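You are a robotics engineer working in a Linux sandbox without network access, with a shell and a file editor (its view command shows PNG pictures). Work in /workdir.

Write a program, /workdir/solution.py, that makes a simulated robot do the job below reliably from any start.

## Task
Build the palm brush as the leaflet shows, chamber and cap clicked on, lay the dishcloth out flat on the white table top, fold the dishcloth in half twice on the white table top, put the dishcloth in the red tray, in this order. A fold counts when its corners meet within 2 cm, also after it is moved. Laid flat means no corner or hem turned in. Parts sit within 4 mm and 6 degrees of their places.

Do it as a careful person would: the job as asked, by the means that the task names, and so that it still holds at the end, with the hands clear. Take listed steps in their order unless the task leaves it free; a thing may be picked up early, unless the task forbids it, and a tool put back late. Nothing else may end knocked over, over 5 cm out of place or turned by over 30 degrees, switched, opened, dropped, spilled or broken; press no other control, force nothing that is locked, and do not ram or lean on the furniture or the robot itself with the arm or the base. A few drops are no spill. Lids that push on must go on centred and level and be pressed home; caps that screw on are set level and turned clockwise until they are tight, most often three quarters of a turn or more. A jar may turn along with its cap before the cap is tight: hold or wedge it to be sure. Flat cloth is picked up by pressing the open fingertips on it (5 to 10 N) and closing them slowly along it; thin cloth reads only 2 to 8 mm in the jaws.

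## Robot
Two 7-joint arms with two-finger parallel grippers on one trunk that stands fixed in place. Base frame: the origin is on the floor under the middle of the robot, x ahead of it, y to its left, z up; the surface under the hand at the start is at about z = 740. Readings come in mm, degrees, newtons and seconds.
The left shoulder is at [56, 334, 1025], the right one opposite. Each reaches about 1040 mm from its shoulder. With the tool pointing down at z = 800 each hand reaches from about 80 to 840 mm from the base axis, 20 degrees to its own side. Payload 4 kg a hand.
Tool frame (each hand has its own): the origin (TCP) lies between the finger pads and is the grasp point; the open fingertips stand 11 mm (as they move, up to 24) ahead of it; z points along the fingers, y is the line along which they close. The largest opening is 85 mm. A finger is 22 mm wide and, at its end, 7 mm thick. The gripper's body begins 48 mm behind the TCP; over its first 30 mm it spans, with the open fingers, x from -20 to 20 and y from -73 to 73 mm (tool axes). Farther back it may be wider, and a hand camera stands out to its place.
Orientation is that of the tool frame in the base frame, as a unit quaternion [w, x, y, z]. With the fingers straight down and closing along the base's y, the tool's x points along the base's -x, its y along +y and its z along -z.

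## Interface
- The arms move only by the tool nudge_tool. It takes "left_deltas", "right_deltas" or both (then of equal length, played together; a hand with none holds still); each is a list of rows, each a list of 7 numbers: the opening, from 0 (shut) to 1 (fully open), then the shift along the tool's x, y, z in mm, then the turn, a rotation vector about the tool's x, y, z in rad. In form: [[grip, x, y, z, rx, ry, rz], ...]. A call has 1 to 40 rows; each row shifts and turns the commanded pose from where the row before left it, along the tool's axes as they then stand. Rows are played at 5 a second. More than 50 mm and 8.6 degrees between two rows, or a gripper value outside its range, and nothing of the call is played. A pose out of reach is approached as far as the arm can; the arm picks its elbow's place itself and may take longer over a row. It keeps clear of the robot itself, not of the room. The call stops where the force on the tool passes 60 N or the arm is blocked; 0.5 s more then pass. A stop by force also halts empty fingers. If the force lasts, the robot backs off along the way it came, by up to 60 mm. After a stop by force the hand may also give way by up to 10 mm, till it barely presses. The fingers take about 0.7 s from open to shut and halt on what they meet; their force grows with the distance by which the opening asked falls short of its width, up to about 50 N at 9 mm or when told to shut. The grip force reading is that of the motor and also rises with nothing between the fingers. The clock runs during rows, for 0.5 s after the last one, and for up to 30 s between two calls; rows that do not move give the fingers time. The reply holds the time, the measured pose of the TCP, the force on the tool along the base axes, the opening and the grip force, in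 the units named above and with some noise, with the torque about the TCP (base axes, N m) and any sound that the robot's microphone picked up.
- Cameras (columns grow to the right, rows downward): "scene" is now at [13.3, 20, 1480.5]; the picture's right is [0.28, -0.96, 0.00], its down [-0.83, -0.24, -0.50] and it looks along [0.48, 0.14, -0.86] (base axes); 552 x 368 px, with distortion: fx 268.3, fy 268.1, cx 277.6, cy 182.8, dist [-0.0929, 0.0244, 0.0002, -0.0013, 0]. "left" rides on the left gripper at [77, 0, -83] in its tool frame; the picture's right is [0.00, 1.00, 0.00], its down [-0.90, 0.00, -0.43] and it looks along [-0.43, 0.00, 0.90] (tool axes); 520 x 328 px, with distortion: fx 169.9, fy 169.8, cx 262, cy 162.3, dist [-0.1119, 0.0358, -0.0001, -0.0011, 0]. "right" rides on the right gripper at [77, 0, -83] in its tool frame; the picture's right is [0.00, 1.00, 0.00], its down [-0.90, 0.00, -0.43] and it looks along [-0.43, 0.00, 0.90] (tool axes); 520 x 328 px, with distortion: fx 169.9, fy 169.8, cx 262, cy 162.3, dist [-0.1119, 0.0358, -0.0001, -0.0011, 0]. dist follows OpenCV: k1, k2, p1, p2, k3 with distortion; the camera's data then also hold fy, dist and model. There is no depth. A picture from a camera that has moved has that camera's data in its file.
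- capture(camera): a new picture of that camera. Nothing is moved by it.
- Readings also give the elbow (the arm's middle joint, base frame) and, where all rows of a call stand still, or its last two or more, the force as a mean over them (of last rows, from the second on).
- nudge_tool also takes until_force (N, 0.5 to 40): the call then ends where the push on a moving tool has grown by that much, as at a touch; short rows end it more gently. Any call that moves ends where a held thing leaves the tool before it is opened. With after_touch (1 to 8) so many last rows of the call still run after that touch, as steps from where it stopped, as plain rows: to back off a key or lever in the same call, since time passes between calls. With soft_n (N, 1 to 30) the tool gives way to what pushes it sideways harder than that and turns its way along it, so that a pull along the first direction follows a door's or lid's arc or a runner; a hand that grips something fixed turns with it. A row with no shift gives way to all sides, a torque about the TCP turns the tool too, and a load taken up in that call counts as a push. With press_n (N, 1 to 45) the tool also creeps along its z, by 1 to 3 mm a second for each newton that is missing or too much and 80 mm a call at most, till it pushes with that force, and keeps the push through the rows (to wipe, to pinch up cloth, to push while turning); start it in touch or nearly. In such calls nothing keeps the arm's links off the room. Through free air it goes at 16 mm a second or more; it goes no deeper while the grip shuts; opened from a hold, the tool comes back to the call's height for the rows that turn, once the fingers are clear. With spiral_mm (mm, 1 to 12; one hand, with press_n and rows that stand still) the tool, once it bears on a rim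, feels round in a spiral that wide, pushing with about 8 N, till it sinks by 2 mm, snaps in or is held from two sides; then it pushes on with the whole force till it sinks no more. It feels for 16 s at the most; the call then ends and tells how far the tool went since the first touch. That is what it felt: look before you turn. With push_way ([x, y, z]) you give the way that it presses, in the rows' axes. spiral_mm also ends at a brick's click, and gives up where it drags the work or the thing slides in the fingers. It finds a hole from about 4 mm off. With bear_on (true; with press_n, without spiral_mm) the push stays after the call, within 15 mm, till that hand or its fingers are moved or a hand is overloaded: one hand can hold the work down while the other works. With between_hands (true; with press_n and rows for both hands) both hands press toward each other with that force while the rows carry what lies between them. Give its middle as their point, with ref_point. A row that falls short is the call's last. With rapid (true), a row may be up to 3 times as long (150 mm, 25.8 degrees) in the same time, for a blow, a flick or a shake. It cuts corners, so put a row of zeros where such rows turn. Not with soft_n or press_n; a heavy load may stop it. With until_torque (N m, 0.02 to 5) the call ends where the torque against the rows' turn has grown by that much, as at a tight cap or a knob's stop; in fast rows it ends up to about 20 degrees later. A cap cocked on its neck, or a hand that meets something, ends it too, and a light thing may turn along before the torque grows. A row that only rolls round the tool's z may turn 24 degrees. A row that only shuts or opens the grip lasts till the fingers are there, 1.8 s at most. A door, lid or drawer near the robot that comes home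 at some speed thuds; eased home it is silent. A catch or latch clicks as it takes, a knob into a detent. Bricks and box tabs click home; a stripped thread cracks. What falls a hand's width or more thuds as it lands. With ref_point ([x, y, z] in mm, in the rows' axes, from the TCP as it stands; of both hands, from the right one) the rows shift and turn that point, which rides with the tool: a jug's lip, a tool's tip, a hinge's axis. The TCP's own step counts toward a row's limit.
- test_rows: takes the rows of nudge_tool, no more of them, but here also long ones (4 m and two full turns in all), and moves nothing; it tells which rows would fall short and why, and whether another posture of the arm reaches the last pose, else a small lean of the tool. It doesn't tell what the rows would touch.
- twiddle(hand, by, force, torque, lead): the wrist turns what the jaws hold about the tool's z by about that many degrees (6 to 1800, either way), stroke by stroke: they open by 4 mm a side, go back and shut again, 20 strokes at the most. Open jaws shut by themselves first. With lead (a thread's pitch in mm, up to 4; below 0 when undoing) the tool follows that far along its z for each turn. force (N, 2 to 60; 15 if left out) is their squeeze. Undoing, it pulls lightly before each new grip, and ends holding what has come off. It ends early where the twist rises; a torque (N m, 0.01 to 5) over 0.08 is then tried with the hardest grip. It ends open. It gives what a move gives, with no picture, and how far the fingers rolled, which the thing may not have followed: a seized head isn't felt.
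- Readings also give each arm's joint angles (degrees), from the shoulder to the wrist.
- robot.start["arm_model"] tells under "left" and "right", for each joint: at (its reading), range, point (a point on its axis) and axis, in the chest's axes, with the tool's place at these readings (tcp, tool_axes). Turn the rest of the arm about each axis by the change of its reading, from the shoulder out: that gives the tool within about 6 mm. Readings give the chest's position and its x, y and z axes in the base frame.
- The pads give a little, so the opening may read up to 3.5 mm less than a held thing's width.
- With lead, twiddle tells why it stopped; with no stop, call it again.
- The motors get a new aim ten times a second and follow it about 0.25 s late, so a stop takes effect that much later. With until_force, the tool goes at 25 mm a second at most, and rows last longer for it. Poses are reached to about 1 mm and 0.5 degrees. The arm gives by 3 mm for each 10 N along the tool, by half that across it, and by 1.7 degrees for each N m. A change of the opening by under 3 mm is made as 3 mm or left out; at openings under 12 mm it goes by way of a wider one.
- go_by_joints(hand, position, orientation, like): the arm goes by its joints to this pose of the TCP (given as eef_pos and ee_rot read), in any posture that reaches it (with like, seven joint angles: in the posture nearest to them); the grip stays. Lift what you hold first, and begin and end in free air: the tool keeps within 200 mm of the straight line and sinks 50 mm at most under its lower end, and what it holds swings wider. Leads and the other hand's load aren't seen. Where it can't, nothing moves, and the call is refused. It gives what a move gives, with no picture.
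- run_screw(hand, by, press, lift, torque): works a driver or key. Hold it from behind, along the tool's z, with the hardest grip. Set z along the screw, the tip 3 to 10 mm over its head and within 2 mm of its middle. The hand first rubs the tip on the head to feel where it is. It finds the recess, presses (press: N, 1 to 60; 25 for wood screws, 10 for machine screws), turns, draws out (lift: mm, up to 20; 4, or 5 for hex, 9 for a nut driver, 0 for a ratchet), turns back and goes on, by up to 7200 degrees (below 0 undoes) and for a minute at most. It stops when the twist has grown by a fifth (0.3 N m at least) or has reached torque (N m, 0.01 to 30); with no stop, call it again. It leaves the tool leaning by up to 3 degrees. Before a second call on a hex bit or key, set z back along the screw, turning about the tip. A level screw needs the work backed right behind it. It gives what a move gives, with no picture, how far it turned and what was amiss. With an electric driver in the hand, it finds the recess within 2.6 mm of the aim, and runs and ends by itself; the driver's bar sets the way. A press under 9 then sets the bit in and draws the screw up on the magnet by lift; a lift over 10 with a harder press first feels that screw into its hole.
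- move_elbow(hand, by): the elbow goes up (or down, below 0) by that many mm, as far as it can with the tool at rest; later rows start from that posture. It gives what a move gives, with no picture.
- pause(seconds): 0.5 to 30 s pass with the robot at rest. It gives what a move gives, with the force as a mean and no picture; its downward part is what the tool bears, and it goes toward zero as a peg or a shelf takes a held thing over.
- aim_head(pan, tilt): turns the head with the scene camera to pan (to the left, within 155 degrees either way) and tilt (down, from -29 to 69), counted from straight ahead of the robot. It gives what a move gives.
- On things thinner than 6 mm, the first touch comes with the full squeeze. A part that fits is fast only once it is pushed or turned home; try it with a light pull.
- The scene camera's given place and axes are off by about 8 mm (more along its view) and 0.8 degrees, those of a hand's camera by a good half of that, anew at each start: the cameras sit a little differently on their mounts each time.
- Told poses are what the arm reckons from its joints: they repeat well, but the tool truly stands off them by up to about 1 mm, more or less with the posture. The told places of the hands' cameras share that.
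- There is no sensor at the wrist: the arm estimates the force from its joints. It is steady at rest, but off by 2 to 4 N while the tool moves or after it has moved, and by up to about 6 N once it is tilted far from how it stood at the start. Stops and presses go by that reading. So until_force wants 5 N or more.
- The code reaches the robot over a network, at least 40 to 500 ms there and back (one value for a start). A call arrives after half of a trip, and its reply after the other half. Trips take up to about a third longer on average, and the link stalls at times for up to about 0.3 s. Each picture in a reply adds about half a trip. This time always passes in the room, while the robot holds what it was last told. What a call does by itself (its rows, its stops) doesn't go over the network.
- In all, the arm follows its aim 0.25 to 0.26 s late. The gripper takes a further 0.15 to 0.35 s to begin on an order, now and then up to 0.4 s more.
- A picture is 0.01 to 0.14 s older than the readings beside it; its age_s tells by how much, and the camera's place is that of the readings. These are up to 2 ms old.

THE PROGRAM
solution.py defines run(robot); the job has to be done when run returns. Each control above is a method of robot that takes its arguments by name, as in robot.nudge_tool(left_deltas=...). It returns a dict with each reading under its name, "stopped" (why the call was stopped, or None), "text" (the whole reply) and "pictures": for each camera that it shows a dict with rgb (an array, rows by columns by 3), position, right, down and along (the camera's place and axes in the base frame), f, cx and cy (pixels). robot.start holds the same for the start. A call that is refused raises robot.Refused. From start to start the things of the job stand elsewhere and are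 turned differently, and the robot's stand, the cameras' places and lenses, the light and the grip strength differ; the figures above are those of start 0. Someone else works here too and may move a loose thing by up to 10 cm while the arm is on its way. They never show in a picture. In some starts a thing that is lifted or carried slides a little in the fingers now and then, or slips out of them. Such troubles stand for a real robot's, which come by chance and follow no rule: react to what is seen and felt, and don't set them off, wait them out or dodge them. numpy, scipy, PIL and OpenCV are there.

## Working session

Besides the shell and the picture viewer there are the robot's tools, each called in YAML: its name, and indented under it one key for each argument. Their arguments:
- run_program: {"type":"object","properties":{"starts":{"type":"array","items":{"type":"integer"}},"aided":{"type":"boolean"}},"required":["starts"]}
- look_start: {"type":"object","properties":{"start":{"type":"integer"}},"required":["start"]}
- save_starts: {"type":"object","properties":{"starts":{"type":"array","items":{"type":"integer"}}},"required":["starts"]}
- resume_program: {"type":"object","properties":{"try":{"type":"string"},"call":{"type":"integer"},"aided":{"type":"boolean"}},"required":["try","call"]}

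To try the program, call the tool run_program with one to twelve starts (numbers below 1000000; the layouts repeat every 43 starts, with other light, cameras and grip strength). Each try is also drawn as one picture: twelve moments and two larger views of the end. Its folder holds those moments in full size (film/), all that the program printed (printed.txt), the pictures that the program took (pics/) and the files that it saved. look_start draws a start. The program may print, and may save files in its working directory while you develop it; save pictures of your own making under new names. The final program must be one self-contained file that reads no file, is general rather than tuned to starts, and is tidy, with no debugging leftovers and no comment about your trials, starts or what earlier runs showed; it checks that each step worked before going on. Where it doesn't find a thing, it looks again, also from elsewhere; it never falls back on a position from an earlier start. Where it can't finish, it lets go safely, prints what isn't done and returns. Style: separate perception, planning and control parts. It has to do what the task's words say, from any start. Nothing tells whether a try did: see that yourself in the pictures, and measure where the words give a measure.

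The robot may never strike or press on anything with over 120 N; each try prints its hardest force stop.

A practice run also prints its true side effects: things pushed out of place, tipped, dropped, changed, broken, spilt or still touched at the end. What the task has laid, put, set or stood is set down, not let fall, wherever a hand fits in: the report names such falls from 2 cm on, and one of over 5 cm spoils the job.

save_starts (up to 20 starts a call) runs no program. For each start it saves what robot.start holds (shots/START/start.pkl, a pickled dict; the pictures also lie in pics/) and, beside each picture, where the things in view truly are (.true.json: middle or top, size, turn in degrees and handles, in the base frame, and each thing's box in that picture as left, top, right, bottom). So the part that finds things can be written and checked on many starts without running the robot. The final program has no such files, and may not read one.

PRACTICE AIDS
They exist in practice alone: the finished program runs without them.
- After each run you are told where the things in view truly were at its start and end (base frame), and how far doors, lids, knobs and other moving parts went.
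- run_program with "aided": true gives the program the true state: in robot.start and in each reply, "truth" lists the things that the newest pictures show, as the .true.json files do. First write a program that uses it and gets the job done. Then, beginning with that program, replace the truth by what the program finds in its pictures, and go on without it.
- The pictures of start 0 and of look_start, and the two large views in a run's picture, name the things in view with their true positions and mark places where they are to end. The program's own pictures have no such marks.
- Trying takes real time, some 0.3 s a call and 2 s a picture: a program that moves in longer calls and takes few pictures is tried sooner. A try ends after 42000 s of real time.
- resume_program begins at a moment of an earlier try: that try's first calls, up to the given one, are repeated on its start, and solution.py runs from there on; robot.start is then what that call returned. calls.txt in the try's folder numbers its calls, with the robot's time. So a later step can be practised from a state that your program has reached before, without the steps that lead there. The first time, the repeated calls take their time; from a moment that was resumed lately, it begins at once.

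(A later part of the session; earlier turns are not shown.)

run_program:
  starts: [1067,1068]

```text
start 1067: the program ran to its end; ended at 683 s after 297 calls; force stops 0; side effects: none; picture: runs/181_start1067/film.png
truly, at the start (base frame, mm): drip dish middle [672.0, -49.0, 756.0], turned -160.0 degrees; drain grid middle [692.0, 298.0, 748.0], turned -43.0 degrees; bristle head middle [601.0, 72.0, 758.0], turned -9.0 degrees; soap chamber middle [618.0, 199.0, 759.0], turned 11.0 degrees; push cap middle [716.0, 190.0, 750.0], turned -155.0 degrees; dishcloth middle [649.0, -274.0, 756.0], its own corners [[613.0, -258.0, 741.0], [603.0, -341.0, 741.0], [763.0, -385.0, 741.0], [665.0, -139.0, 741.0]], 40% lying open; white table top top [660.0, 150.0, 740.0], turned 90.0 degrees; set tray top [396.0, 39.0, 744.0], turned -100.0 degrees; sandal soap middle [505.0, 315.0, 749.0], turned -81.0 degrees; rose soap middle [420.0, 315.0, 749.0], turned -95.0 degrees; red tray middle [396.0, 39.0, 754.0], turned -100.0 degrees; sampler box right side middle [472.0, 414.0, 741.0], turned to -0.0 degrees (shut 90.0, open 0.0); sampler box right back ear middle [561.0, 414.0, 741.0], turned to 0.0 degrees (shut 90.0, open 0.0); sampler box right front ear middle [382.0, 414.0, 741.0], turned to -0.0 degrees (shut 90.0, open 0.0); sampler box right lid wing middle [648.0, 425.0, 741.0], turned to 0.0 degrees (shut 90.0, open 0.0); sampler box middle [472.0, 520.0, 741.0], turned -90.0 degrees
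truly, at the end (base frame, mm): drip dish middle [672.0, -49.0, 756.0], turned -160.0 degrees; bristle head middle [671.0, -49.0, 782.0], turned -22.0 degrees; soap chamber middle [671.0, -49.0, 812.0], turned -7.0 degrees; push cap middle [671.0, -49.0, 835.0], turned -174.0 degrees; dishcloth middle [394.0, 41.0, 748.0], its own corners [[469.0, 100.0, 749.0], [475.0, 102.0, 745.0], [472.0, 97.0, 747.0], [468.0, 103.0, 747.0]], 26% lying open; white table top top [660.0, 150.0, 740.0], turned 90.0 degrees; set tray top [396.0, 39.0, 744.0], turned -100.0 degrees; sampler box left front ear middle [382.0, 626.0, 741.0], turned to -0.0 degrees (shut 90.0, open 0.0); sampler box front wall middle [383.0, 520.0, 741.0], turned to -0.0 degrees (shut 90.0, open 0.0); sampler box left side middle [472.0, 626.0, 741.0], turned to -0.0 degrees (shut 90.0, open 0.0); sampler box wall top middle [355.0, 520.0, 741.0], turned to -0.0 degrees (shut 90.0, open 0.0); sampler box inner wall middle [328.0, 520.0, 741.0], turned to -0.0 degrees (shut 90.0, open 0.0); lemon soap middle [380.0, 725.0, 749.0], turned -102.0 degrees; sampler box middle [472.0, 520.0, 741.0], turned -90.0 degrees; neem soap middle [465.0, 725.0, 749.0], turned -88.0 degrees; sampler box left back ear middle [561.0, 626.0, 741.0], turned to 0.0 degrees (shut 90.0, open 0.0)
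truly, parts that move: sampler box right side turns from 90 (shut) to 0 (open) degrees: -0 at the start, -0 to -0 on the way, -0 at the end; sampler box right back ear turns from 90 (shut) to 0 (open) degrees: 0 at the start, 0 to 0 on the way, 0 at the end; sampler box right front ear turns from 90 (shut) to 0 (open) degrees: -0 at the start, -0 to -0 on the way, -0 at the end; sampler box right lid wing turns from 90 (shut) to 0 (open) degrees: 0 at the start, 0 to 0 on the way, 0 at the end; sampler box left front ear turns from 90 (shut) to 0 (open) degrees: -0 at the start, -0 to -0 on the way, -0 at the end; sampler box front wall turns from 90 (shut) to 0 (open) degrees: -0 at the start, -0 to -0 on the way, -0 at the end; sampler box left side turns from 90 (shut) to 0 (open) degrees: -0 at the start, -0 to -0 on the way, -0 at the end; sampler box wall top turns from 90 (shut) to 0 (open) degrees: -0 at the start, -0 to -0 on the way, -0 at the end
The drain grid is in place.
The bristle head is in place.
The soap chamber is in place.
The push cap is in place.
The job is done.

start 1068: the program ran to its end; ended at 577 s after 298 calls; force stops 0; side effects: none; picture: runs/181_start1068/film.png
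truly, at the start (base frame, mm): drip dish middle [550.0, -3.0, 756.0], turned -112.0 degrees; drain grid middle [558.0, 276.0, 748.0], turned 143.0 degrees; bristle head middle [702.0, -67.0, 758.0], turned -53.0 degrees; soap chamber middle [605.0, 177.0, 759.0], turned -60.0 degrees; push cap middle [722.0, 135.0, 750.0], turned -124.0 degrees; dishcloth middle [583.0, -299.0, 758.0], its own corners [[531.0, -246.0, 741.0], [541.0, -351.0, 741.0], [665.0, -371.0, 741.0], [682.0, -178.0, 741.0]], 39% lying open; white table top top [610.0, 150.0, 740.0], turned 90.0 degrees; set tray top [342.0, 11.0, 744.0], turned -92.0 degrees; sandal soap middle [455.0, 315.0, 749.0], turned -81.0 degrees; sampler box right back ear middle [511.0, 414.0, 741.0], turned to 0.0 degrees (shut 90.0, open 0.0); rose soap middle [370.0, 315.0, 749.0], turned -95.0 degrees; sampler box right lid wing middle [598.0, 425.0, 741.0], turned to 0.0 degrees (shut 90.0, open 0.0); sampler box right side middle [422.0, 414.0, 741.0], turned to -0.0 degrees (shut 90.0, open 0.0); sampler box right front ear middle [332.0, 414.0, 741.0], turned to -0.0 degrees (shut 90.0, open 0.0); sampler box back wall middle [512.0, 520.0, 741.0], turned to -0.0 degrees (shut 90.0, open 0.0); sampler box lid middle [596.0, 520.0, 741.0], turned to -0.0 degrees (shut 90.0, open 0.0)
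truly, at the end (base frame, mm): drip dish middle [550.0, -3.0, 756.0], turned -112.0 degrees; drain grid middle [550.0, -2.0, 756.0], turned 116.0 degrees; bristle head middle [549.0, -3.0, 782.0], turned -128.0 degrees; soap chamber middle [549.0, -3.0, 812.0], turned -77.0 degrees; push cap middle [549.0, -3.0, 835.0], turned -141.0 degrees; dishcloth middle [340.0, 7.0, 748.0], its own corners [[411.0, 74.0, 750.0], [410.0, 78.0, 745.0], [409.0, 74.0, 747.0], [410.0, 78.0, 748.0]], 25% lying open; white table top top [610.0, 150.0, 740.0], turned 90.0 degrees; set tray top [342.0, 11.0, 744.0], turned -92.0 degrees; sampler box left side middle [422.0, 626.0, 741.0], turned to -0.0 degrees (shut 90.0, open 0.0); sampler box left front ear middle [332.0, 626.0, 741.0], turned to -0.0 degrees (shut 90.0, open 0.0); sampler box middle [422.0, 520.0, 741.0], turned -90.0 degrees; sampler box front wall middle [333.0, 520.0, 741.0], turned to -0.0 degrees (shut 90.0, open 0.0); neem soap middle [415.0, 725.0, 749.0], turned -88.0 degrees; sampler box wall top middle [305.0, 520.0, 741.0], turned to -0.0 degrees (shut 90.0, open 0.0); sampler box left back ear middle [511.0, 626.0, 741.0], turned to 0.0 degrees (shut 90.0, open 0.0); lemon soap middle [330.0, 725.0, 749.0], turned -102.0 degrees
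truly, parts that move: sampler box right back ear turns from 90 (shut) to 0 (open) degrees: 0 at the start, 0 to 0 on the way, 0 at the end; sampler box right lid wing turns from 90 (shut) to 0 (open) degrees: 0 at the start, 0 to 0 on the way, 0 at the end; sampler box right side turns from 90 (shut) to 0 (open) degrees: -0 at the start, -0 to -0 on the way, -0 at the end; sampler box right front ear turns from 90 (shut) to 0 (open) degrees: -0 at the start, -0 to -0 on the way, -0 at the end; sampler box back wall turns from 90 (shut) to 0 (open) degrees: -0 at the start, -0 to -0 on the way, -0 at the end; sampler box lid turns from 90 (shut) to 0 (open) degrees: -0 at the start, -0 to -0 on the way, -0 at the end; sampler box left side turns from 90 (shut) to 0 (open) degrees: -0 at the start, -0 to -0 on the way, -0 at the end; sampler box left front ear turns from 90 (shut) to 0 (open) degrees: -0 at the start, -0 to -0 on the way, -0 at the end
The drain grid is in place.
The bristle head is in place.
The soap chamber is in place.
The push cap is in place.
check the brush: the brush stood 1.8 mm off the middle
The job is done.
```

run_program:
  starts: [1069,1070,1071,1072,1073,1074,1075,1076,1077,1078,1079,1080]

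```text
start 1069: the program ran to its end; ended at 652 s after 314 calls; force stops 0; side effects: none; picture: runs/182_start1069/film.png
truly, at the start (base frame, mm): drip dish middle [638.0, -42.0, 756.0], turned 0.0 degrees; drain grid middle [689.0, 268.0, 748.0], turned 94.0 degrees; bristle head middle [630.0, 132.0, 758.0], turned 149.0 degrees; soap chamber middle [561.0, 266.0, 759.0], turned -68.0 degrees; push cap middle [647.0, 48.0, 750.0], turned -38.0 degrees; dishcloth middle [633.0, -224.0, 758.0], its own corners [[614.0, -194.0, 741.0], [594.0, -275.0, 741.0], [705.0, -325.0, 741.0], [727.0, -123.0, 741.0]], 34% lying open; white table top top [660.0, 200.0, 740.0], turned 90.0 degrees; set tray top [398.0, 61.0, 744.0], turned -98.0 degrees; sandal soap middle [505.0, 365.0, 749.0], turned -81.0 degrees; rose soap middle [420.0, 365.0, 749.0], turned -95.0 degrees; red tray middle [398.0, 61.0, 754.0], turned -98.0 degrees; sampler box right side middle [472.0, 464.0, 741.0], turned to -0.0 degrees (shut 90.0, open 0.0); sampler box right back ear middle [561.0, 464.0, 741.0], turned to 0.0 degrees (shut 90.0, open 0.0); sampler box right front ear middle [382.0, 464.0, 741.0], turned to -0.0 degrees (shut 90.0, open 0.0); sampler box right lid wing middle [648.0, 475.0, 741.0], turned to 0.0 degrees (shut 90.0, open 0.0); sampler box middle [472.0, 570.0, 741.0], turned -90.0 degrees
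truly, at the end (base frame, mm): drip dish middle [638.0, -42.0, 756.0], turned 0.0 degrees; bristle head middle [639.0, -43.0, 782.0], turned 130.0 degrees; soap chamber middle [639.0, -43.0, 812.0], turned -92.0 degrees; push cap middle [639.0, -43.0, 835.0], turned -42.0 degrees; dishcloth middle [400.0, 63.0, 748.0], its own corners [[467.0, 129.0, 750.0], [475.0, 132.0, 745.0], [474.0, 130.0, 747.0], [470.0, 132.0, 748.0]], 26% lying open; white table top top [660.0, 200.0, 740.0], turned 90.0 degrees; set tray top [398.0, 61.0, 744.0], turned -98.0 degrees; sampler box front wall middle [383.0, 570.0, 741.0], turned to -0.0 degrees (shut 90.0, open 0.0); sampler box wall top middle [355.0, 570.0, 741.0], turned to -0.0 degrees (shut 90.0, open 0.0); sampler box inner wall middle [327.0, 570.0, 741.0], turned to -0.0 degrees (shut 90.0, open 0.0); sampler box left front ear middle [382.0, 676.0, 741.0], turned to -0.0 degrees (shut 90.0, open 0.0); sampler box middle [472.0, 570.0, 741.0], turned -90.0 degrees; sampler box left side middle [472.0, 676.0, 741.0], turned to -0.0 degrees (shut 90.0, open 0.0); sampler box right front ear middle [382.0, 464.0, 741.0], turned to -0.0 degrees (shut 90.0, open 0.0); sampler box right side middle [472.0, 464.0, 741.0], turned to -0.0 degrees (shut 90.0, open 0.0); lemon soap middle [380.0, 775.0, 749.0], turned -102.0 degrees
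truly, parts that move: sampler box right side turns from 90 (shut) to 0 (open) degrees: -0 at the start, -0 to -0 on the way, -0 at the end; sampler box right back ear turns from 90 (shut) to 0 (open) degrees: 0 at the start, 0 to 0 on the way, 0 at the end; sampler box right front ear turns from 90 (shut) to 0 (open) degrees: -0 at the start, -0 to -0 on the way, -0 at the end; sampler box right lid wing turns from 90 (shut) to 0 (open) degrees: 0 at the start, 0 to 0 on the way, 0 at the end; sampler box front wall turns from 90 (shut) to 0 (open) degrees: -0 at the start, -0 to -0 on the way, -0 at the end; sampler box wall top turns from 90 (shut) to 0 (open) degrees: -0 at the start, -0 to -0 on the way, -0 at the end; sampler box inner wall turns from 90 (shut) to 0 (open) degrees: -0 at the start, -0 to -0 on the way, -0 at the end; sampler box left front ear turns from 90 (shut) to 0 (open) degrees: -0 at the start, -0 to -0 on the way, -0 at the end
The drain grid is in place.
The bristle head is in place.
The soap chamber is in place.
fit the push cap: the fingers missed the push cap
The push cap is in place.
check the brush: the brush stood 2.2 mm off the middle
dishcloth: a hand missed it
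The job is done.

start 1070: the program ran to its end; ended at 593 s after 316 calls; force stops 0; side effects: none; picture: runs/182_start1070/film.png
truly, at the start (base frame, mm): drip dish middle [653.0, -66.0, 756.0], turned -44.0 degrees; drain grid middle [690.0, 199.0, 748.0], turned -116.0 degrees; bristle head middle [565.0, 40.0, 758.0], turned -108.0 degrees; soap chamber middle [571.0, 149.0, 759.0], turned 125.0 degrees; push cap middle [693.0, 85.0, 750.0], turned -165.0 degrees; dishcloth middle [616.0, -235.0, 760.0], its own corners [[564.0, -203.0, 741.0], [595.0, -302.0, 741.0], [704.0, -284.0, 741.0], [641.0, -103.0, 752.0]], 30% lying open; white table top top [660.0, 150.0, 740.0], turned 90.0 degrees; set tray top [385.0, 43.0, 744.0], turned -91.0 degrees; sandal soap middle [505.0, 315.0, 749.0], turned -81.0 degrees; rose soap middle [420.0, 315.0, 749.0], turned -95.0 degrees; red tray middle [385.0, 43.0, 754.0], turned -91.0 degrees; sampler box right side middle [472.0, 414.0, 741.0], turned to -0.0 degrees (shut 90.0, open 0.0); sampler box right back ear middle [561.0, 414.0, 741.0], turned to 0.0 degrees (shut 90.0, open 0.0); sampler box right front ear middle [382.0, 414.0, 741.0], turned to -0.0 degrees (shut 90.0, open 0.0); sampler box right lid wing middle [648.0, 425.0, 741.0], turned to 0.0 degrees (shut 90.0, open 0.0); sampler box middle [472.0, 520.0, 741.0], turned -90.0 degrees
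truly, at the end (base frame, mm): drip dish middle [654.0, -66.0, 756.0], turned -45.0 degrees; bristle head middle [655.0, -66.0, 782.0], turned -115.0 degrees; soap chamber middle [655.0, -66.0, 812.0], turned 105.0 degrees; push cap middle [655.0, -66.0, 835.0], turned -178.0 degrees; dishcloth middle [391.0, 38.0, 748.0], its own corners [[454.0, 112.0, 752.0], [452.0, 117.0, 745.0], [452.0, 115.0, 747.0], [454.0, 114.0, 748.0]], 26% lying open; white table top top [660.0, 150.0, 740.0], turned 90.0 degrees; set tray top [385.0, 43.0, 744.0], turned -91.0 degrees; sampler box left front ear middle [382.0, 626.0, 741.0], turned to -0.0 degrees (shut 90.0, open 0.0); sampler box front wall middle [383.0, 520.0, 741.0], turned to -0.0 degrees (shut 90.0, open 0.0); sampler box left side middle [472.0, 626.0, 741.0], turned to -0.0 degrees (shut 90.0, open 0.0); sampler box wall top middle [355.0, 520.0, 741.0], turned to -0.0 degrees (shut 90.0, open 0.0); sampler box inner wall middle [327.0, 520.0, 741.0], turned to -0.0 degrees (shut 90.0, open 0.0); lemon soap middle [380.0, 725.0, 749.0], turned -102.0 degrees; sampler box middle [472.0, 520.0, 741.0], turned -90.0 degrees; neem soap middle [465.0, 725.0, 749.0], turned -88.0 degrees; sampler box left back ear middle [561.0, 626.0, 741.0], turned to 0.0 degrees (shut 90.0, open 0.0)
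truly, parts that move: sampler box right side turns from 90 (shut) to 0 (open) degrees: -0 at the start, -0 to -0 on the way, -0 at the end; sampler box right back ear turns from 90 (shut) to 0 (open) degrees: 0 at the start, 0 to 0 on the way, 0 at the end; sampler box right front ear turns from 90 (shut) to 0 (open) degrees: -0 at the start, -0 to -0 on the way, -0 at the end; sampler box right lid wing turns from 90 (shut) to 0 (open) degrees: 0 at the start, 0 to 0 on the way, 0 at the end; sampler box left front ear turns from 90 (shut) to 0 (open) degrees: -0 at the start, -0 to -0 on the way, -0 at the end; sampler box front wall turns from 90 (shut) to 0 (open) degrees: -0 at the start, -0 to -0 on the way, -0 at the end; sampler box left side turns from 90 (shut) to 0 (open) degrees: -0 at the start, -0 to -0 on the way, -0 at the end; sampler box wall top turns from 90 (shut) to 0 (open) degrees: -0 at the start, -0 to -0 on the way, -0 at the end
The drain grid is in place.
fit the bristle head: the bristle head is not where it was seen
The bristle head is in place.
The soap chamber is in place.
The push cap is in place.
check the brush: the brush stood 2.6 mm off the middle
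check the brush: the brush stood 2.1 mm off the middle
The job is done.

start 1071: the program ran to its end; ended at 529 s after 294 calls; force stops 0; side effects: none; picture: runs/182_start1071/film.png
truly, at the start (base frame, mm): drip dish middle [594.0, 91.0, 756.0], turned 13.0 degrees; drain grid middle [707.0, 302.0, 748.0], turned 179.0 degrees; bristle head middle [583.0, 206.0, 758.0], turned 170.0 degrees; soap chamber middle [456.0, 205.0, 759.0], turned 176.0 degrees; push cap middle [545.0, -5.0, 750.0], turned -115.0 degrees; dishcloth middle [573.0, -196.0, 759.0], its own corners [[525.0, -152.0, 741.0], [523.0, -258.0, 743.0], [642.0, -277.0, 741.0], [658.0, -87.0, 741.0]], 32% lying open; white table top top [610.0, 200.0, 740.0], turned 90.0 degrees; set tray top [344.0, 52.0, 744.0], turned -88.0 degrees; sandal soap middle [455.0, 365.0, 749.0], turned -81.0 degrees; sampler box right back ear middle [511.0, 464.0, 741.0], turned to 0.0 degrees (shut 90.0, open 0.0); rose soap middle [370.0, 365.0, 749.0], turned -95.0 degrees; sampler box right lid wing middle [598.0, 475.0, 741.0], turned to 0.0 degrees (shut 90.0, open 0.0); sampler box right side middle [422.0, 464.0, 741.0], turned to -0.0 degrees (shut 90.0, open 0.0); sampler box right front ear middle [332.0, 464.0, 741.0], turned to -0.0 degrees (shut 90.0, open 0.0); sampler box back wall middle [511.0, 570.0, 741.0], turned to -0.0 degrees (shut 90.0, open 0.0); sampler box lid middle [595.0, 570.0, 741.0], turned to -0.0 degrees (shut 90.0, open 0.0)
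truly, at the end (base frame, mm): drip dish middle [594.0, 91.0, 756.0], turned 13.0 degrees; bristle head middle [596.0, 89.0, 782.0], turned 160.0 degrees; soap chamber middle [596.0, 89.0, 812.0], turned 179.0 degrees; push cap middle [596.0, 89.0, 835.0], turned -108.0 degrees; dishcloth middle [346.0, 53.0, 748.0], its own corners [[409.0, 122.0, 750.0], [410.0, 133.0, 745.0], [407.0, 132.0, 747.0], [411.0, 126.0, 748.0]], 26% lying open; white table top top [610.0, 200.0, 740.0], turned 90.0 degrees; set tray top [344.0, 52.0, 744.0], turned -88.0 degrees; sampler box middle [422.0, 570.0, 741.0], turned -90.0 degrees; sampler box front wall middle [333.0, 570.0, 741.0], turned to -0.0 degrees (shut 90.0, open 0.0); sampler box left side middle [422.0, 676.0, 741.0], turned to -0.0 degrees (shut 90.0, open 0.0); sampler box wall top middle [305.0, 570.0, 741.0], turned to -0.0 degrees (shut 90.0, open 0.0); sampler box left front ear middle [332.0, 676.0, 741.0], turned to -0.0 degrees (shut 90.0, open 0.0); sampler box inner wall middle [277.0, 570.0, 741.0], turned to -0.0 degrees (shut 90.0, open 0.0); sampler box back wall middle [511.0, 570.0, 741.0], turned to -0.0 degrees (shut 90.0, open 0.0); sampler box right side middle [422.0, 464.0, 741.0], turned to -0.0 degrees (shut 90.0, open 0.0); sampler box left back ear middle [511.0, 676.0, 741.0], turned to 0.0 degrees (shut 90.0, open 0.0)
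truly, parts that move: sampler box right back ear turns from 90 (shut) to 0 (open) degrees: 0 at the start, 0 to 0 on the way, 0 at the end; sampler box right lid wing turns from 90 (shut) to 0 (open) degrees: 0 at the start, 0 to 0 on the way, 0 at the end; sampler box right side turns from 90 (shut) to 0 (open) degrees: -0 at the start, -0 to -0 on the way, -0 at the end; sampler box right front ear turns from 90 (shut) to 0 (open) degrees: -0 at the start, -0 to -0 on the way, -0 at the end; sampler box back wall turns from 90 (shut) to 0 (open) degrees: -0 at the start, -0 to -0 on the way, -0 at the end; sampler box lid turns from 90 (shut) to 0 (open) degrees: -0 at the start, -0 to -0 on the way, -0 at the end; sampler box front wall turns from 90 (shut) to 0 (open) degrees: -0 at the start, -0 to -0 on the way, -0 at the end; sampler box left side turns from 90 (shut) to 0 (open) degrees: -0 at the start, -0 to -0 on the way, -0 at the end
The drain grid is in place.
The bristle head is in place.
The soap chamber is in place.
The push cap is in place.
The job is done.

start 1072: the program ran to its end; ended at 627 s after 305 calls; force stops 0; side effects: none; picture: runs/182_start1072/film.png
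truly, at the start (base frame, mm): drip dish middle [612.0, 316.0, 756.0], turned -161.0 degrees; drain grid middle [578.0, 12.0, 748.0], turned -63.0 degrees; bristle head middle [674.0, 144.0, 758.0], turned -109.0 degrees; soap chamber middle [594.0, 148.0, 759.0], turned -110.0 degrees; push cap middle [485.0, 209.0, 750.0], turned -12.0 degrees; dishcloth middle [545.0, -224.0, 758.0], its own corners [[465.0, -197.0, 742.0], [527.0, -297.0, 741.0], [671.0, -293.0, 744.0], [565.0, -74.0, 741.0]], 40% lying open; white table top top [610.0, 150.0, 740.0], turned 90.0 degrees; set tray top [363.0, 21.0, 744.0], turned -106.0 degrees; sandal soap middle [455.0, 315.0, 749.0], turned -81.0 degrees; rose soap middle [370.0, 315.0, 749.0], turned -95.0 degrees; sampler box right side middle [422.0, 414.0, 741.0], turned to -0.0 degrees (shut 90.0, open 0.0); red tray middle [363.0, 21.0, 754.0], turned -106.0 degrees; sampler box right back ear middle [511.0, 414.0, 741.0], turned to 0.0 degrees (shut 90.0, open 0.0); sampler box right front ear middle [332.0, 414.0, 741.0], turned to -0.0 degrees (shut 90.0, open 0.0); sampler box right lid wing middle [598.0, 425.0, 741.0], turned to 0.0 degrees (shut 90.0, open 0.0); sampler box middle [422.0, 520.0, 741.0], turned -90.0 degrees
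truly, at the end (base frame, mm): drip dish middle [612.0, 316.0, 756.0], turned -161.0 degrees; bristle head middle [613.0, 316.0, 782.0], turned -5.0 degrees; soap chamber middle [613.0, 316.0, 812.0], turned -105.0 degrees; push cap middle [613.0, 316.0, 835.0], turned 0.0 degrees; dishcloth middle [367.0, 26.0, 748.0], its own corners [[448.0, 74.0, 750.0], [450.0, 83.0, 745.0], [450.0, 79.0, 747.0], [449.0, 78.0, 748.0]], 26% lying open; white table top top [610.0, 150.0, 740.0], turned 90.0 degrees; set tray top [363.0, 21.0, 744.0], turned -106.0 degrees; sampler box left side middle [422.0, 626.0, 741.0], turned to -0.0 degrees (shut 90.0, open 0.0); sampler box left front ear middle [332.0, 626.0, 741.0], turned to -0.0 degrees (shut 90.0, open 0.0); sampler box middle [422.0, 520.0, 741.0], turned -90.0 degrees; sampler box front wall middle [333.0, 520.0, 741.0], turned to -0.0 degrees (shut 90.0, open 0.0); neem soap middle [415.0, 725.0, 749.0], turned -88.0 degrees; sampler box wall top middle [305.0, 520.0, 741.0], turned to -0.0 degrees (shut 90.0, open 0.0); lemon soap middle [330.0, 725.0, 749.0], turned -102.0 degrees; sampler box left back ear middle [511.0, 626.0, 741.0], turned to 0.0 degrees (shut 90.0, open 0.0); sampler box inner wall middle [278.0, 520.0, 741.0], turned to -0.0 degrees (shut 90.0, open 0.0)
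truly, parts that move: sampler box right side turns from 90 (shut) to 0 (open) degrees: -0 at the start, -0 to -0 on the way, -0 at the end; sampler box right back ear turns from 90 (shut) to 0 (open) degrees: 0 at the start, 0 to 0 on the way, 0 at the end; sampler box right front ear turns from 90 (shut) to 0 (open) degrees: -0 at the start, -0 to -0 on the way, -0 at the end; sampler box right lid wing turns from 90 (shut) to 0 (open) degrees: 0 at the start, 0 to 0 on the way, 0 at the end; sampler box left side turns from 90 (shut) to 0 (open) degrees: -0 at the start, -0 to -0 on the way, -0 at the end; sampler box left front ear turns from 90 (shut) to 0 (open) degrees: -0 at the start, -0 to -0 on the way, -0 at the end; sampler box front wall turns from 90 (shut) to 0 (open) degrees: -0 at the start, -0 to -0 on the way, -0 at the end; sampler box wall top turns from 90 (shut) to 0 (open) degrees: -0 at the start, -0 to -0 on the way, -0 at the end
The drain grid is in place.
The bristle head is in place.
The soap chamber is in place.
The push cap is in place.
check the brush: the brush stood 2.2 mm off the middle
check the brush: the brush stood 2.0 mm off the middle
The job is done.

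start 1073: the program ran to its end; ended at 724 s after 303 calls; force stops 0; side effects: none; picture: runs/182_start1073/film.png
truly, at the start (base frame, mm): drip dish middle [605.0, -2.0, 756.0], turned -178.0 degrees; drain grid middle [602.0, 272.0, 748.0], turned -75.0 degrees; bristle head middle [636.0, 95.0, 758.0], turned 168.0 degrees; soap chamber middle [632.0, 180.0, 759.0], turned -160.0 degrees; push cap middle [544.0, 160.0, 750.0], turned 72.0 degrees; dishcloth middle [565.0, -280.0, 759.0], its own corners [[508.0, -261.0, 741.0], [556.0, -351.0, 741.0], [691.0, -350.0, 741.0], [587.0, -133.0, 741.0]], 38% lying open; white table top top [610.0, 150.0, 740.0], turned 90.0 degrees; set tray top [383.0, 2.0, 744.0], turned -101.0 degrees; red tray middle [383.0, 2.0, 754.0], turned -101.0 degrees; sandal soap middle [455.0, 315.0, 749.0], turned -81.0 degrees; rose soap middle [370.0, 315.0, 749.0], turned -95.0 degrees; sampler box right side middle [422.0, 414.0, 741.0], turned to -0.0 degrees (shut 90.0, open 0.0); brush leaflet middle [859.0, -41.0, 873.0], turned -96.0 degrees; sampler box right back ear middle [511.0, 414.0, 741.0], turned to 0.0 degrees (shut 90.0, open 0.0); sampler box right front ear middle [332.0, 414.0, 741.0], turned to -0.0 degrees (shut 90.0, open 0.0)
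truly, at the end (base frame, mm): drip dish middle [605.0, -2.0, 756.0], turned -178.0 degrees; drain grid middle [604.0, -2.0, 756.0], turned -103.0 degrees; bristle head middle [604.0, -1.0, 782.0], turned 159.0 degrees; soap chamber middle [604.0, -1.0, 812.0], turned -177.0 degrees; push cap middle [604.0, -1.0, 835.0], turned 60.0 degrees; dishcloth middle [376.0, 14.0, 751.0], its own corners [[465.0, 52.0, 748.0], [457.0, 59.0, 745.0], [461.0, 50.0, 746.0], [459.0, 55.0, 748.0]], 26% lying open; white table top top [610.0, 150.0, 740.0], turned 90.0 degrees; set tray top [383.0, 2.0, 744.0], turned -101.0 degrees; sampler box left side middle [422.0, 626.0, 741.0], turned to -0.0 degrees (shut 90.0, open 0.0); sampler box left front ear middle [332.0, 626.0, 741.0], turned to -0.0 degrees (shut 90.0, open 0.0); sampler box middle [422.0, 520.0, 741.0], turned -90.0 degrees; sampler box front wall middle [333.0, 520.0, 741.0], turned to -0.0 degrees (shut 90.0, open 0.0); neem soap middle [415.0, 725.0, 749.0], turned -88.0 degrees; sampler box wall top middle [305.0, 520.0, 741.0], turned to -0.0 degrees (shut 90.0, open 0.0); lemon soap middle [330.0, 725.0, 749.0], turned -102.0 degrees; sampler box left back ear middle [511.0, 626.0, 741.0], turned to 0.0 degrees (shut 90.0, open 0.0)
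truly, parts that move: sampler box right side turns from 90 (shut) to 0 (open) degrees: -0 at the start, -0 to -0 on the way, -0 at the end; sampler box right back ear turns from 90 (shut) to 0 (open) degrees: 0 at the start, 0 to 0 on the way, 0 at the end; sampler box right front ear turns from 90 (shut) to 0 (open) degrees: -0 at the start, -0 to -0 on the way, -0 at the end; sampler box left side turns from 90 (shut) to 0 (open) degrees: -0 at the start, -0 to -0 on the way, -0 at the end; sampler box left front ear turns from 90 (shut) to 0 (open) degrees: -0 at the start, -0 to -0 on the way, -0 at the end; sampler box front wall turns from 90 (shut) to 0 (open) degrees: -0 at the start, -0 to -0 on the way, -0 at the end; sampler box wall top turns from 90 (shut) to 0 (open) degrees: -0 at the start, -0 to -0 on the way, -0 at the end; sampler box left back ear turns from 90 (shut) to 0 (open) degrees: 0 at the start, 0 to 0 on the way, 0 at the end
The drain grid is in place.
The bristle head is in place.
The soap chamber is in place.
The push cap is in place.
check the brush: the brush stood 1.9 mm off the middle
The job is done.

start 1074: the program ran to its end; ended at 575 s after 304 calls; force stops 0; side effects: none; picture: runs/182_start1074/film.png
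truly, at the start (base frame, mm): drip dish middle [555.0, -35.0, 756.0], turned 21.0 degrees; drain grid middle [585.0, 161.0, 748.0], turned -66.0 degrees; bristle head middle [485.0, 143.0, 758.0], turned -42.0 degrees; soap chamber middle [665.0, 266.0, 759.0], turned 179.0 degrees; push cap middle [642.0, -103.0, 750.0], turned -150.0 degrees; dishcloth middle [559.0, -301.0, 756.0], its own corners [[523.0, -296.0, 743.0], [530.0, -373.0, 741.0], [687.0, -387.0, 741.0], [607.0, -160.0, 741.0]], 40% lying open; white table top top [610.0, 100.0, 740.0], turned 90.0 degrees; set tray top [361.0, -27.0, 744.0], turned -86.0 degrees; sandal soap middle [455.0, 265.0, 749.0], turned -81.0 degrees; rose soap middle [370.0, 265.0, 749.0], turned -95.0 degrees; red tray middle [361.0, -27.0, 754.0], turned -86.0 degrees; sampler box right side middle [422.0, 364.0, 741.0], turned to -0.0 degrees (shut 90.0, open 0.0); sampler box right back ear middle [511.0, 364.0, 741.0], turned to 0.0 degrees (shut 90.0, open 0.0); sampler box right front ear middle [332.0, 364.0, 741.0], turned to -0.0 degrees (shut 90.0, open 0.0); sampler box right lid wing middle [598.0, 375.0, 741.0], turned to 0.0 degrees (shut 90.0, open 0.0)
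truly, at the end (base frame, mm): drip dish middle [555.0, -35.0, 756.0], turned 21.0 degrees; drain grid middle [555.0, -36.0, 756.0], turned -82.0 degrees; bristle head middle [555.0, -36.0, 782.0], turned -56.0 degrees; soap chamber middle [555.0, -36.0, 812.0], turned -109.0 degrees; push cap middle [555.0, -36.0, 835.0], turned -154.0 degrees; dishcloth middle [364.0, -31.0, 748.0], its own corners [[424.0, 41.0, 750.0], [431.0, 46.0, 745.0], [429.0, 41.0, 747.0], [426.0, 43.0, 748.0]], 26% lying open; white table top top [610.0, 100.0, 740.0], turned 90.0 degrees; set tray top [361.0, -27.0, 744.0], turned -86.0 degrees; sampler box left side middle [422.0, 576.0, 741.0], turned to -0.0 degrees (shut 90.0, open 0.0); neem soap middle [415.0, 675.0, 749.0], turned -88.0 degrees; sampler box left front ear middle [332.0, 576.0, 741.0], turned to -0.0 degrees (shut 90.0, open 0.0); lemon soap middle [330.0, 675.0, 749.0], turned -102.0 degrees; pumice middle [500.0, 675.0, 749.0], turned -74.0 degrees; sampler box left back ear middle [511.0, 576.0, 741.0], turned to 0.0 degrees (shut 90.0, open 0.0); sampler box middle [422.0, 470.0, 741.0], turned -90.0 degrees; sampler box front wall middle [333.0, 470.0, 741.0], turned to -0.0 degrees (shut 90.0, open 0.0)
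truly, parts that move: sampler box right side turns from 90 (shut) to 0 (open) degrees: -0 at the start, -0 to -0 on the way, -0 at the end; sampler box right back ear turns from 90 (shut) to 0 (open) degrees: 0 at the start, 0 to 0 on the way, 0 at the end; sampler box right front ear turns from 90 (shut) to 0 (open) degrees: -0 at the start, -0 to -0 on the way, -0 at the end; sampler box right lid wing turns from 90 (shut) to 0 (open) degrees: 0 at the start, 0 to 0 on the way, 0 at the end; sampler box left side turns from 90 (shut) to 0 (open) degrees: -0 at the start, -0 to -0 on the way, -0 at the end; sampler box left front ear turns from 90 (shut) to 0 (open) degrees: -0 at the start, -0 to -0 on the way, -0 at the end; sampler box left back ear turns from 90 (shut) to 0 (open) degrees: 0 at the start, 0 to 0 on the way, 0 at the end; sampler box front wall turns from 90 (shut) to 0 (open) degrees: -0 at the start, -0 to -0 on the way, -0 at the end
The drain grid is in place.
The bristle head is in place.
The soap chamber is in place.
The push cap is in place.
check the brush: the brush stood 2.5 mm off the middle
The job is done.

start 1075: the program ran to its end; ended at 562 s after 300 calls; force stops 0; side effects: none; picture: runs/182_start1075/film.png
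truly, at the start (base frame, mm): drip dish middle [632.0, 100.0, 756.0], turned -81.0 degrees; drain grid middle [664.0, 226.0, 748.0], turned 148.0 degrees; bristle head middle [649.0, 331.0, 758.0], turned 83.0 degrees; soap chamber middle [654.0, -25.0, 759.0], turned 49.0 degrees; push cap middle [566.0, 310.0, 750.0], turned -161.0 degrees; dishcloth middle [612.0, -258.0, 759.0], its own corners [[576.0, -238.0, 741.0], [589.0, -326.0, 741.0], [721.0, -338.0, 741.0], [642.0, -118.0, 741.0]], 34% lying open; white table top top [660.0, 200.0, 740.0], turned 90.0 degrees; set tray top [409.0, 113.0, 744.0], turned -95.0 degrees; sandal soap middle [505.0, 365.0, 749.0], turned -81.0 degrees; sampler box right back ear middle [561.0, 464.0, 741.0], turned to 0.0 degrees (shut 90.0, open 0.0); sampler box right side middle [472.0, 464.0, 741.0], turned to -0.0 degrees (shut 90.0, open 0.0); sampler box right lid wing middle [648.0, 475.0, 741.0], turned to 0.0 degrees (shut 90.0, open 0.0); rose soap middle [420.0, 365.0, 749.0], turned -95.0 degrees; sampler box back wall middle [561.0, 570.0, 741.0], turned to -0.0 degrees (shut 90.0, open 0.0); sampler box lid middle [645.0, 570.0, 741.0], turned to -0.0 degrees (shut 90.0, open 0.0); sampler box middle [472.0, 570.0, 741.0], turned -90.0 degrees
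truly, at the end (base frame, mm): drip dish middle [633.0, 99.0, 756.0], turned -81.0 degrees; bristle head middle [633.0, 100.0, 782.0], turned 74.0 degrees; soap chamber middle [633.0, 100.0, 812.0], turned 57.0 degrees; push cap middle [633.0, 100.0, 835.0], turned 180.0 degrees; dishcloth middle [421.0, 106.0, 748.0], its own corners [[490.0, 158.0, 752.0], [495.0, 181.0, 745.0], [494.0, 178.0, 747.0], [497.0, 161.0, 747.0]], 28% lying open; white table top top [660.0, 200.0, 740.0], turned 90.0 degrees; set tray top [414.0, 106.0, 744.0], turned -95.0 degrees; sampler box front wall middle [383.0, 570.0, 741.0], turned to -0.0 degrees (shut 90.0, open 0.0); sampler box wall top middle [355.0, 570.0, 741.0], turned to -0.0 degrees (shut 90.0, open 0.0); sampler box inner wall middle [327.0, 570.0, 741.0], turned to -0.0 degrees (shut 90.0, open 0.0); sampler box left front ear middle [382.0, 676.0, 741.0], turned to -0.0 degrees (shut 90.0, open 0.0); sampler box middle [472.0, 570.0, 741.0], turned -90.0 degrees; sampler box left side middle [472.0, 676.0, 741.0], turned to -0.0 degrees (shut 90.0, open 0.0); sampler box right front ear middle [382.0, 464.0, 741.0], turned to -0.0 degrees (shut 90.0, open 0.0); sampler box right side middle [472.0, 464.0, 741.0], turned to -0.0 degrees (shut 90.0, open 0.0); lemon soap middle [380.0, 775.0, 749.0], turned -102.0 degrees
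truly, parts that move: sampler box right back ear turns from 90 (shut) to 0 (open) degrees: 0 at the start, 0 to 0 on the way, 0 at the end; sampler box right side turns from 90 (shut) to 0 (open) degrees: -0 at the start, -0 to -0 on the way, -0 at the end; sampler box right lid wing turns from 90 (shut) to 0 (open) degrees: 0 at the start, 0 to 0 on the way, 0 at the end; sampler box back wall turns from 90 (shut) to 0 (open) degrees: -0 at the start, -0 to -0 on the way, -0 at the end; sampler box lid turns from 90 (shut) to 0 (open) degrees: -0 at the start, -0 to -0 on the way, -0 at the end; sampler box front wall turns from 90 (shut) to 0 (open) degrees: -0 at the start, -0 to -0 on the way, -0 at the end; sampler box wall top turns from 90 (shut) to 0 (open) degrees: -0 at the start, -0 to -0 on the way, -0 at the end; sampler box inner wall turns from 90 (shut) to 0 (open) degrees: -0 at the start, -0 to -0 on the way, -0 at the end
The drain grid is in place.
The bristle head is in place.
The soap chamber is in place.
The push cap is in place.
check the brush: the brush stood 2.9 mm off the middle
The job is done.

start 1076: the program ran to its end; ended at 725 s after 343 calls; force stops 0; side effects: none; picture: runs/182_start1076/film.png
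truly, at the start (base frame, mm): drip dish middle [559.0, -16.0, 756.0], turned -88.0 degrees; drain grid middle [545.0, 207.0, 748.0], turned 4.0 degrees; bristle head middle [620.0, 84.0, 758.0], turned 73.0 degrees; soap chamber middle [722.0, 43.0, 759.0], turned 9.0 degrees; push cap middle [693.0, -68.0, 750.0], turned 112.0 degrees; dishcloth middle [589.0, -221.0, 760.0], its own corners [[546.0, -189.0, 741.0], [561.0, -283.0, 741.0], [709.0, -300.0, 741.0], [679.0, -110.0, 745.0]], 33% lying open; white table top top [660.0, 150.0, 740.0], turned 90.0 degrees; set tray top [394.0, 91.0, 744.0], turned -92.0 degrees; red tray middle [394.0, 91.0, 754.0], turned -92.0 degrees; rose soap middle [420.0, 315.0, 749.0], turned -95.0 degrees; sandal soap middle [505.0, 315.0, 749.0], turned -81.0 degrees; sampler box right side middle [472.0, 414.0, 741.0], turned to -0.0 degrees (shut 90.0, open 0.0); sampler box right front ear middle [382.0, 414.0, 741.0], turned to -0.0 degrees (shut 90.0, open 0.0); sampler box right back ear middle [561.0, 414.0, 741.0], turned to 0.0 degrees (shut 90.0, open 0.0); brush leaflet middle [888.0, -51.0, 873.0], turned -85.0 degrees
truly, at the end (base frame, mm): drip dish middle [559.0, -16.0, 756.0], turned -88.0 degrees; bristle head middle [559.0, -16.0, 782.0], turned 62.0 degrees; soap chamber middle [559.0, -16.0, 812.0], turned -4.0 degrees; push cap middle [559.0, -16.0, 835.0], turned 120.0 degrees; dishcloth middle [393.0, 94.0, 748.0], its own corners [[456.0, 172.0, 748.0], [443.0, 159.0, 758.0], [460.0, 164.0, 745.0], [462.0, 162.0, 746.0]], 26% lying open; white table top top [660.0, 150.0, 740.0], turned 90.0 degrees; set tray top [394.0, 91.0, 744.0], turned -92.0 degrees; sampler box left front ear middle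 [382.0, 626.0, 741.0], turned to -0.0 degrees (shut 90.0, open 0.0); sampler box front wall middle [383.0, 520.0, 741.0], turned to -0.0 degrees (shut 90.0, open 0.0); sampler box left side middle [472.0, 626.0, 741.0], turned to -0.0 degrees (shut 90.0, open 0.0); sampler box wall top middle [355.0, 520.0, 741.0], turned to -0.0 degrees (shut 90.0, open 0.0); sampler box inner wall middle [327.0, 520.0, 741.0], turned to -0.0 degrees (shut 90.0, open 0.0); lemon soap middle [380.0, 725.0, 749.0], turned -102.0 degrees; sampler box middle [472.0, 520.0, 741.0], turned -90.0 degrees; neem soap middle [465.0, 725.0, 749.0], turned -88.0 degrees; sampler box left back ear middle [561.0, 626.0, 741.0], turned to 0.0 degrees (shut 90.0, open 0.0)
truly, parts that move: sampler box right side turns from 90 (shut) to 0 (open) degrees: -0 at the start, -0 to -0 on the way, -0 at the end; sampler box right front ear turns from 90 (shut) to 0 (open) degrees: -0 at the start, -0 to -0 on the way, -0 at the end; sampler box right back ear turns from 90 (shut) to 0 (open) degrees: 0 at the start, 0 to 0 on the way, 0 at the end; sampler box left front ear turns from 90 (shut) to 0 (open) degrees: -0 at the start, -0 to -0 on the way, -0 at the end; sampler box front wall turns from 90 (shut) to 0 (open) degrees: -0 at the start, -0 to -0 on the way, -0 at the end; sampler box left side turns from 90 (shut) to 0 (open) degrees: -0 at the start, -0 to -0 on the way, -0 at the end; sampler box wall top turns from 90 (shut) to 0 (open) degrees: -0 at the start, -0 to -0 on the way, -0 at the end; sampler box inner wall turns from 90 (shut) to 0 (open) degrees: -0 at the start, -0 to -0 on the way, -0 at the end
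The drain grid is in place.
The bristle head is in place.
The soap chamber is in place.
The push cap is in place.
check the brush: the brush stood 1.9 mm off the middle
The job is done.

start 1077: the program ran to its end; ended at 563 s after 291 calls; force stops 0; side effects: none; picture: runs/182_start1077/film.png
truly, at the start (base frame, mm): drip dish middle [738.0, 155.0, 756.0], turned -179.0 degrees; drain grid middle [643.0, 251.0, 748.0], turned 32.0 degrees; bristle head middle [640.0, 156.0, 758.0], turned -153.0 degrees; soap chamber middle [772.0, 34.0, 759.0], turned 79.0 degrees; push cap middle [700.0, 79.0, 750.0], turned 109.0 degrees; dishcloth middle [634.0, -267.0, 760.0], its own corners [[604.0, -242.0, 742.0], [598.0, -336.0, 741.0], [737.0, -325.0, 741.0], [733.0, -159.0, 745.0]], 30% lying open; white table top top [710.0, 150.0, 740.0], turned 90.0 degrees; set tray top [452.0, 91.0, 744.0], turned -97.0 degrees; sandal soap middle [555.0, 315.0, 749.0], turned -81.0 degrees; rose soap middle [470.0, 315.0, 749.0], turned -95.0 degrees; sampler box right side middle [522.0, 414.0, 741.0], turned to -0.0 degrees (shut 90.0, open 0.0); sampler box right back ear middle [611.0, 414.0, 741.0], turned to 0.0 degrees (shut 90.0, open 0.0); sampler box right front ear middle [432.0, 414.0, 741.0], turned to -0.0 degrees (shut 90.0, open 0.0); sampler box right lid wing middle [698.0, 425.0, 741.0], turned to 0.0 degrees (shut 90.0, open 0.0); sampler box middle [522.0, 520.0, 741.0], turned -90.0 degrees; sampler box back wall middle [612.0, 520.0, 741.0], turned to -0.0 degrees (shut 90.0, open 0.0)
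truly, at the end (base frame, mm): drip dish middle [738.0, 155.0, 756.0], turned -179.0 degrees; bristle head middle [738.0, 154.0, 782.0], turned -149.0 degrees; soap chamber middle [738.0, 154.0, 812.0], turned 88.0 degrees; push cap middle [738.0, 154.0, 835.0], turned -169.0 degrees; dishcloth middle [450.0, 90.0, 748.0], its own corners [[524.0, 149.0, 749.0], [526.0, 153.0, 745.0], [527.0, 150.0, 746.0], [530.0, 149.0, 747.0]], 26% lying open; white table top top [710.0, 150.0, 740.0], turned 90.0 degrees; set tray top [452.0, 91.0, 744.0], turned -97.0 degrees; sampler box left front ear middle [432.0, 626.0, 741.0], turned to -0.0 degrees (shut 90.0, open 0.0); sampler box inner wall middle [378.0, 520.0, 741.0], turned to -0.0 degrees (shut 90.0, open 0.0); sampler box wall top middle [405.0, 520.0, 741.0], turned to -0.0 degrees (shut 90.0, open 0.0); sampler box front wall middle [433.0, 520.0, 741.0], turned to -0.0 degrees (shut 90.0, open 0.0); lemon soap middle [430.0, 725.0, 749.0], turned -102.0 degrees; sampler box left side middle [522.0, 626.0, 741.0], turned to -0.0 degrees (shut 90.0, open 0.0); sampler box middle [522.0, 520.0, 741.0], turned -90.0 degrees; neem soap middle [515.0, 725.0, 749.0], turned -88.0 degrees; sampler box right front ear middle [432.0, 414.0, 741.0], turned to -0.0 degrees (shut 90.0, open 0.0)
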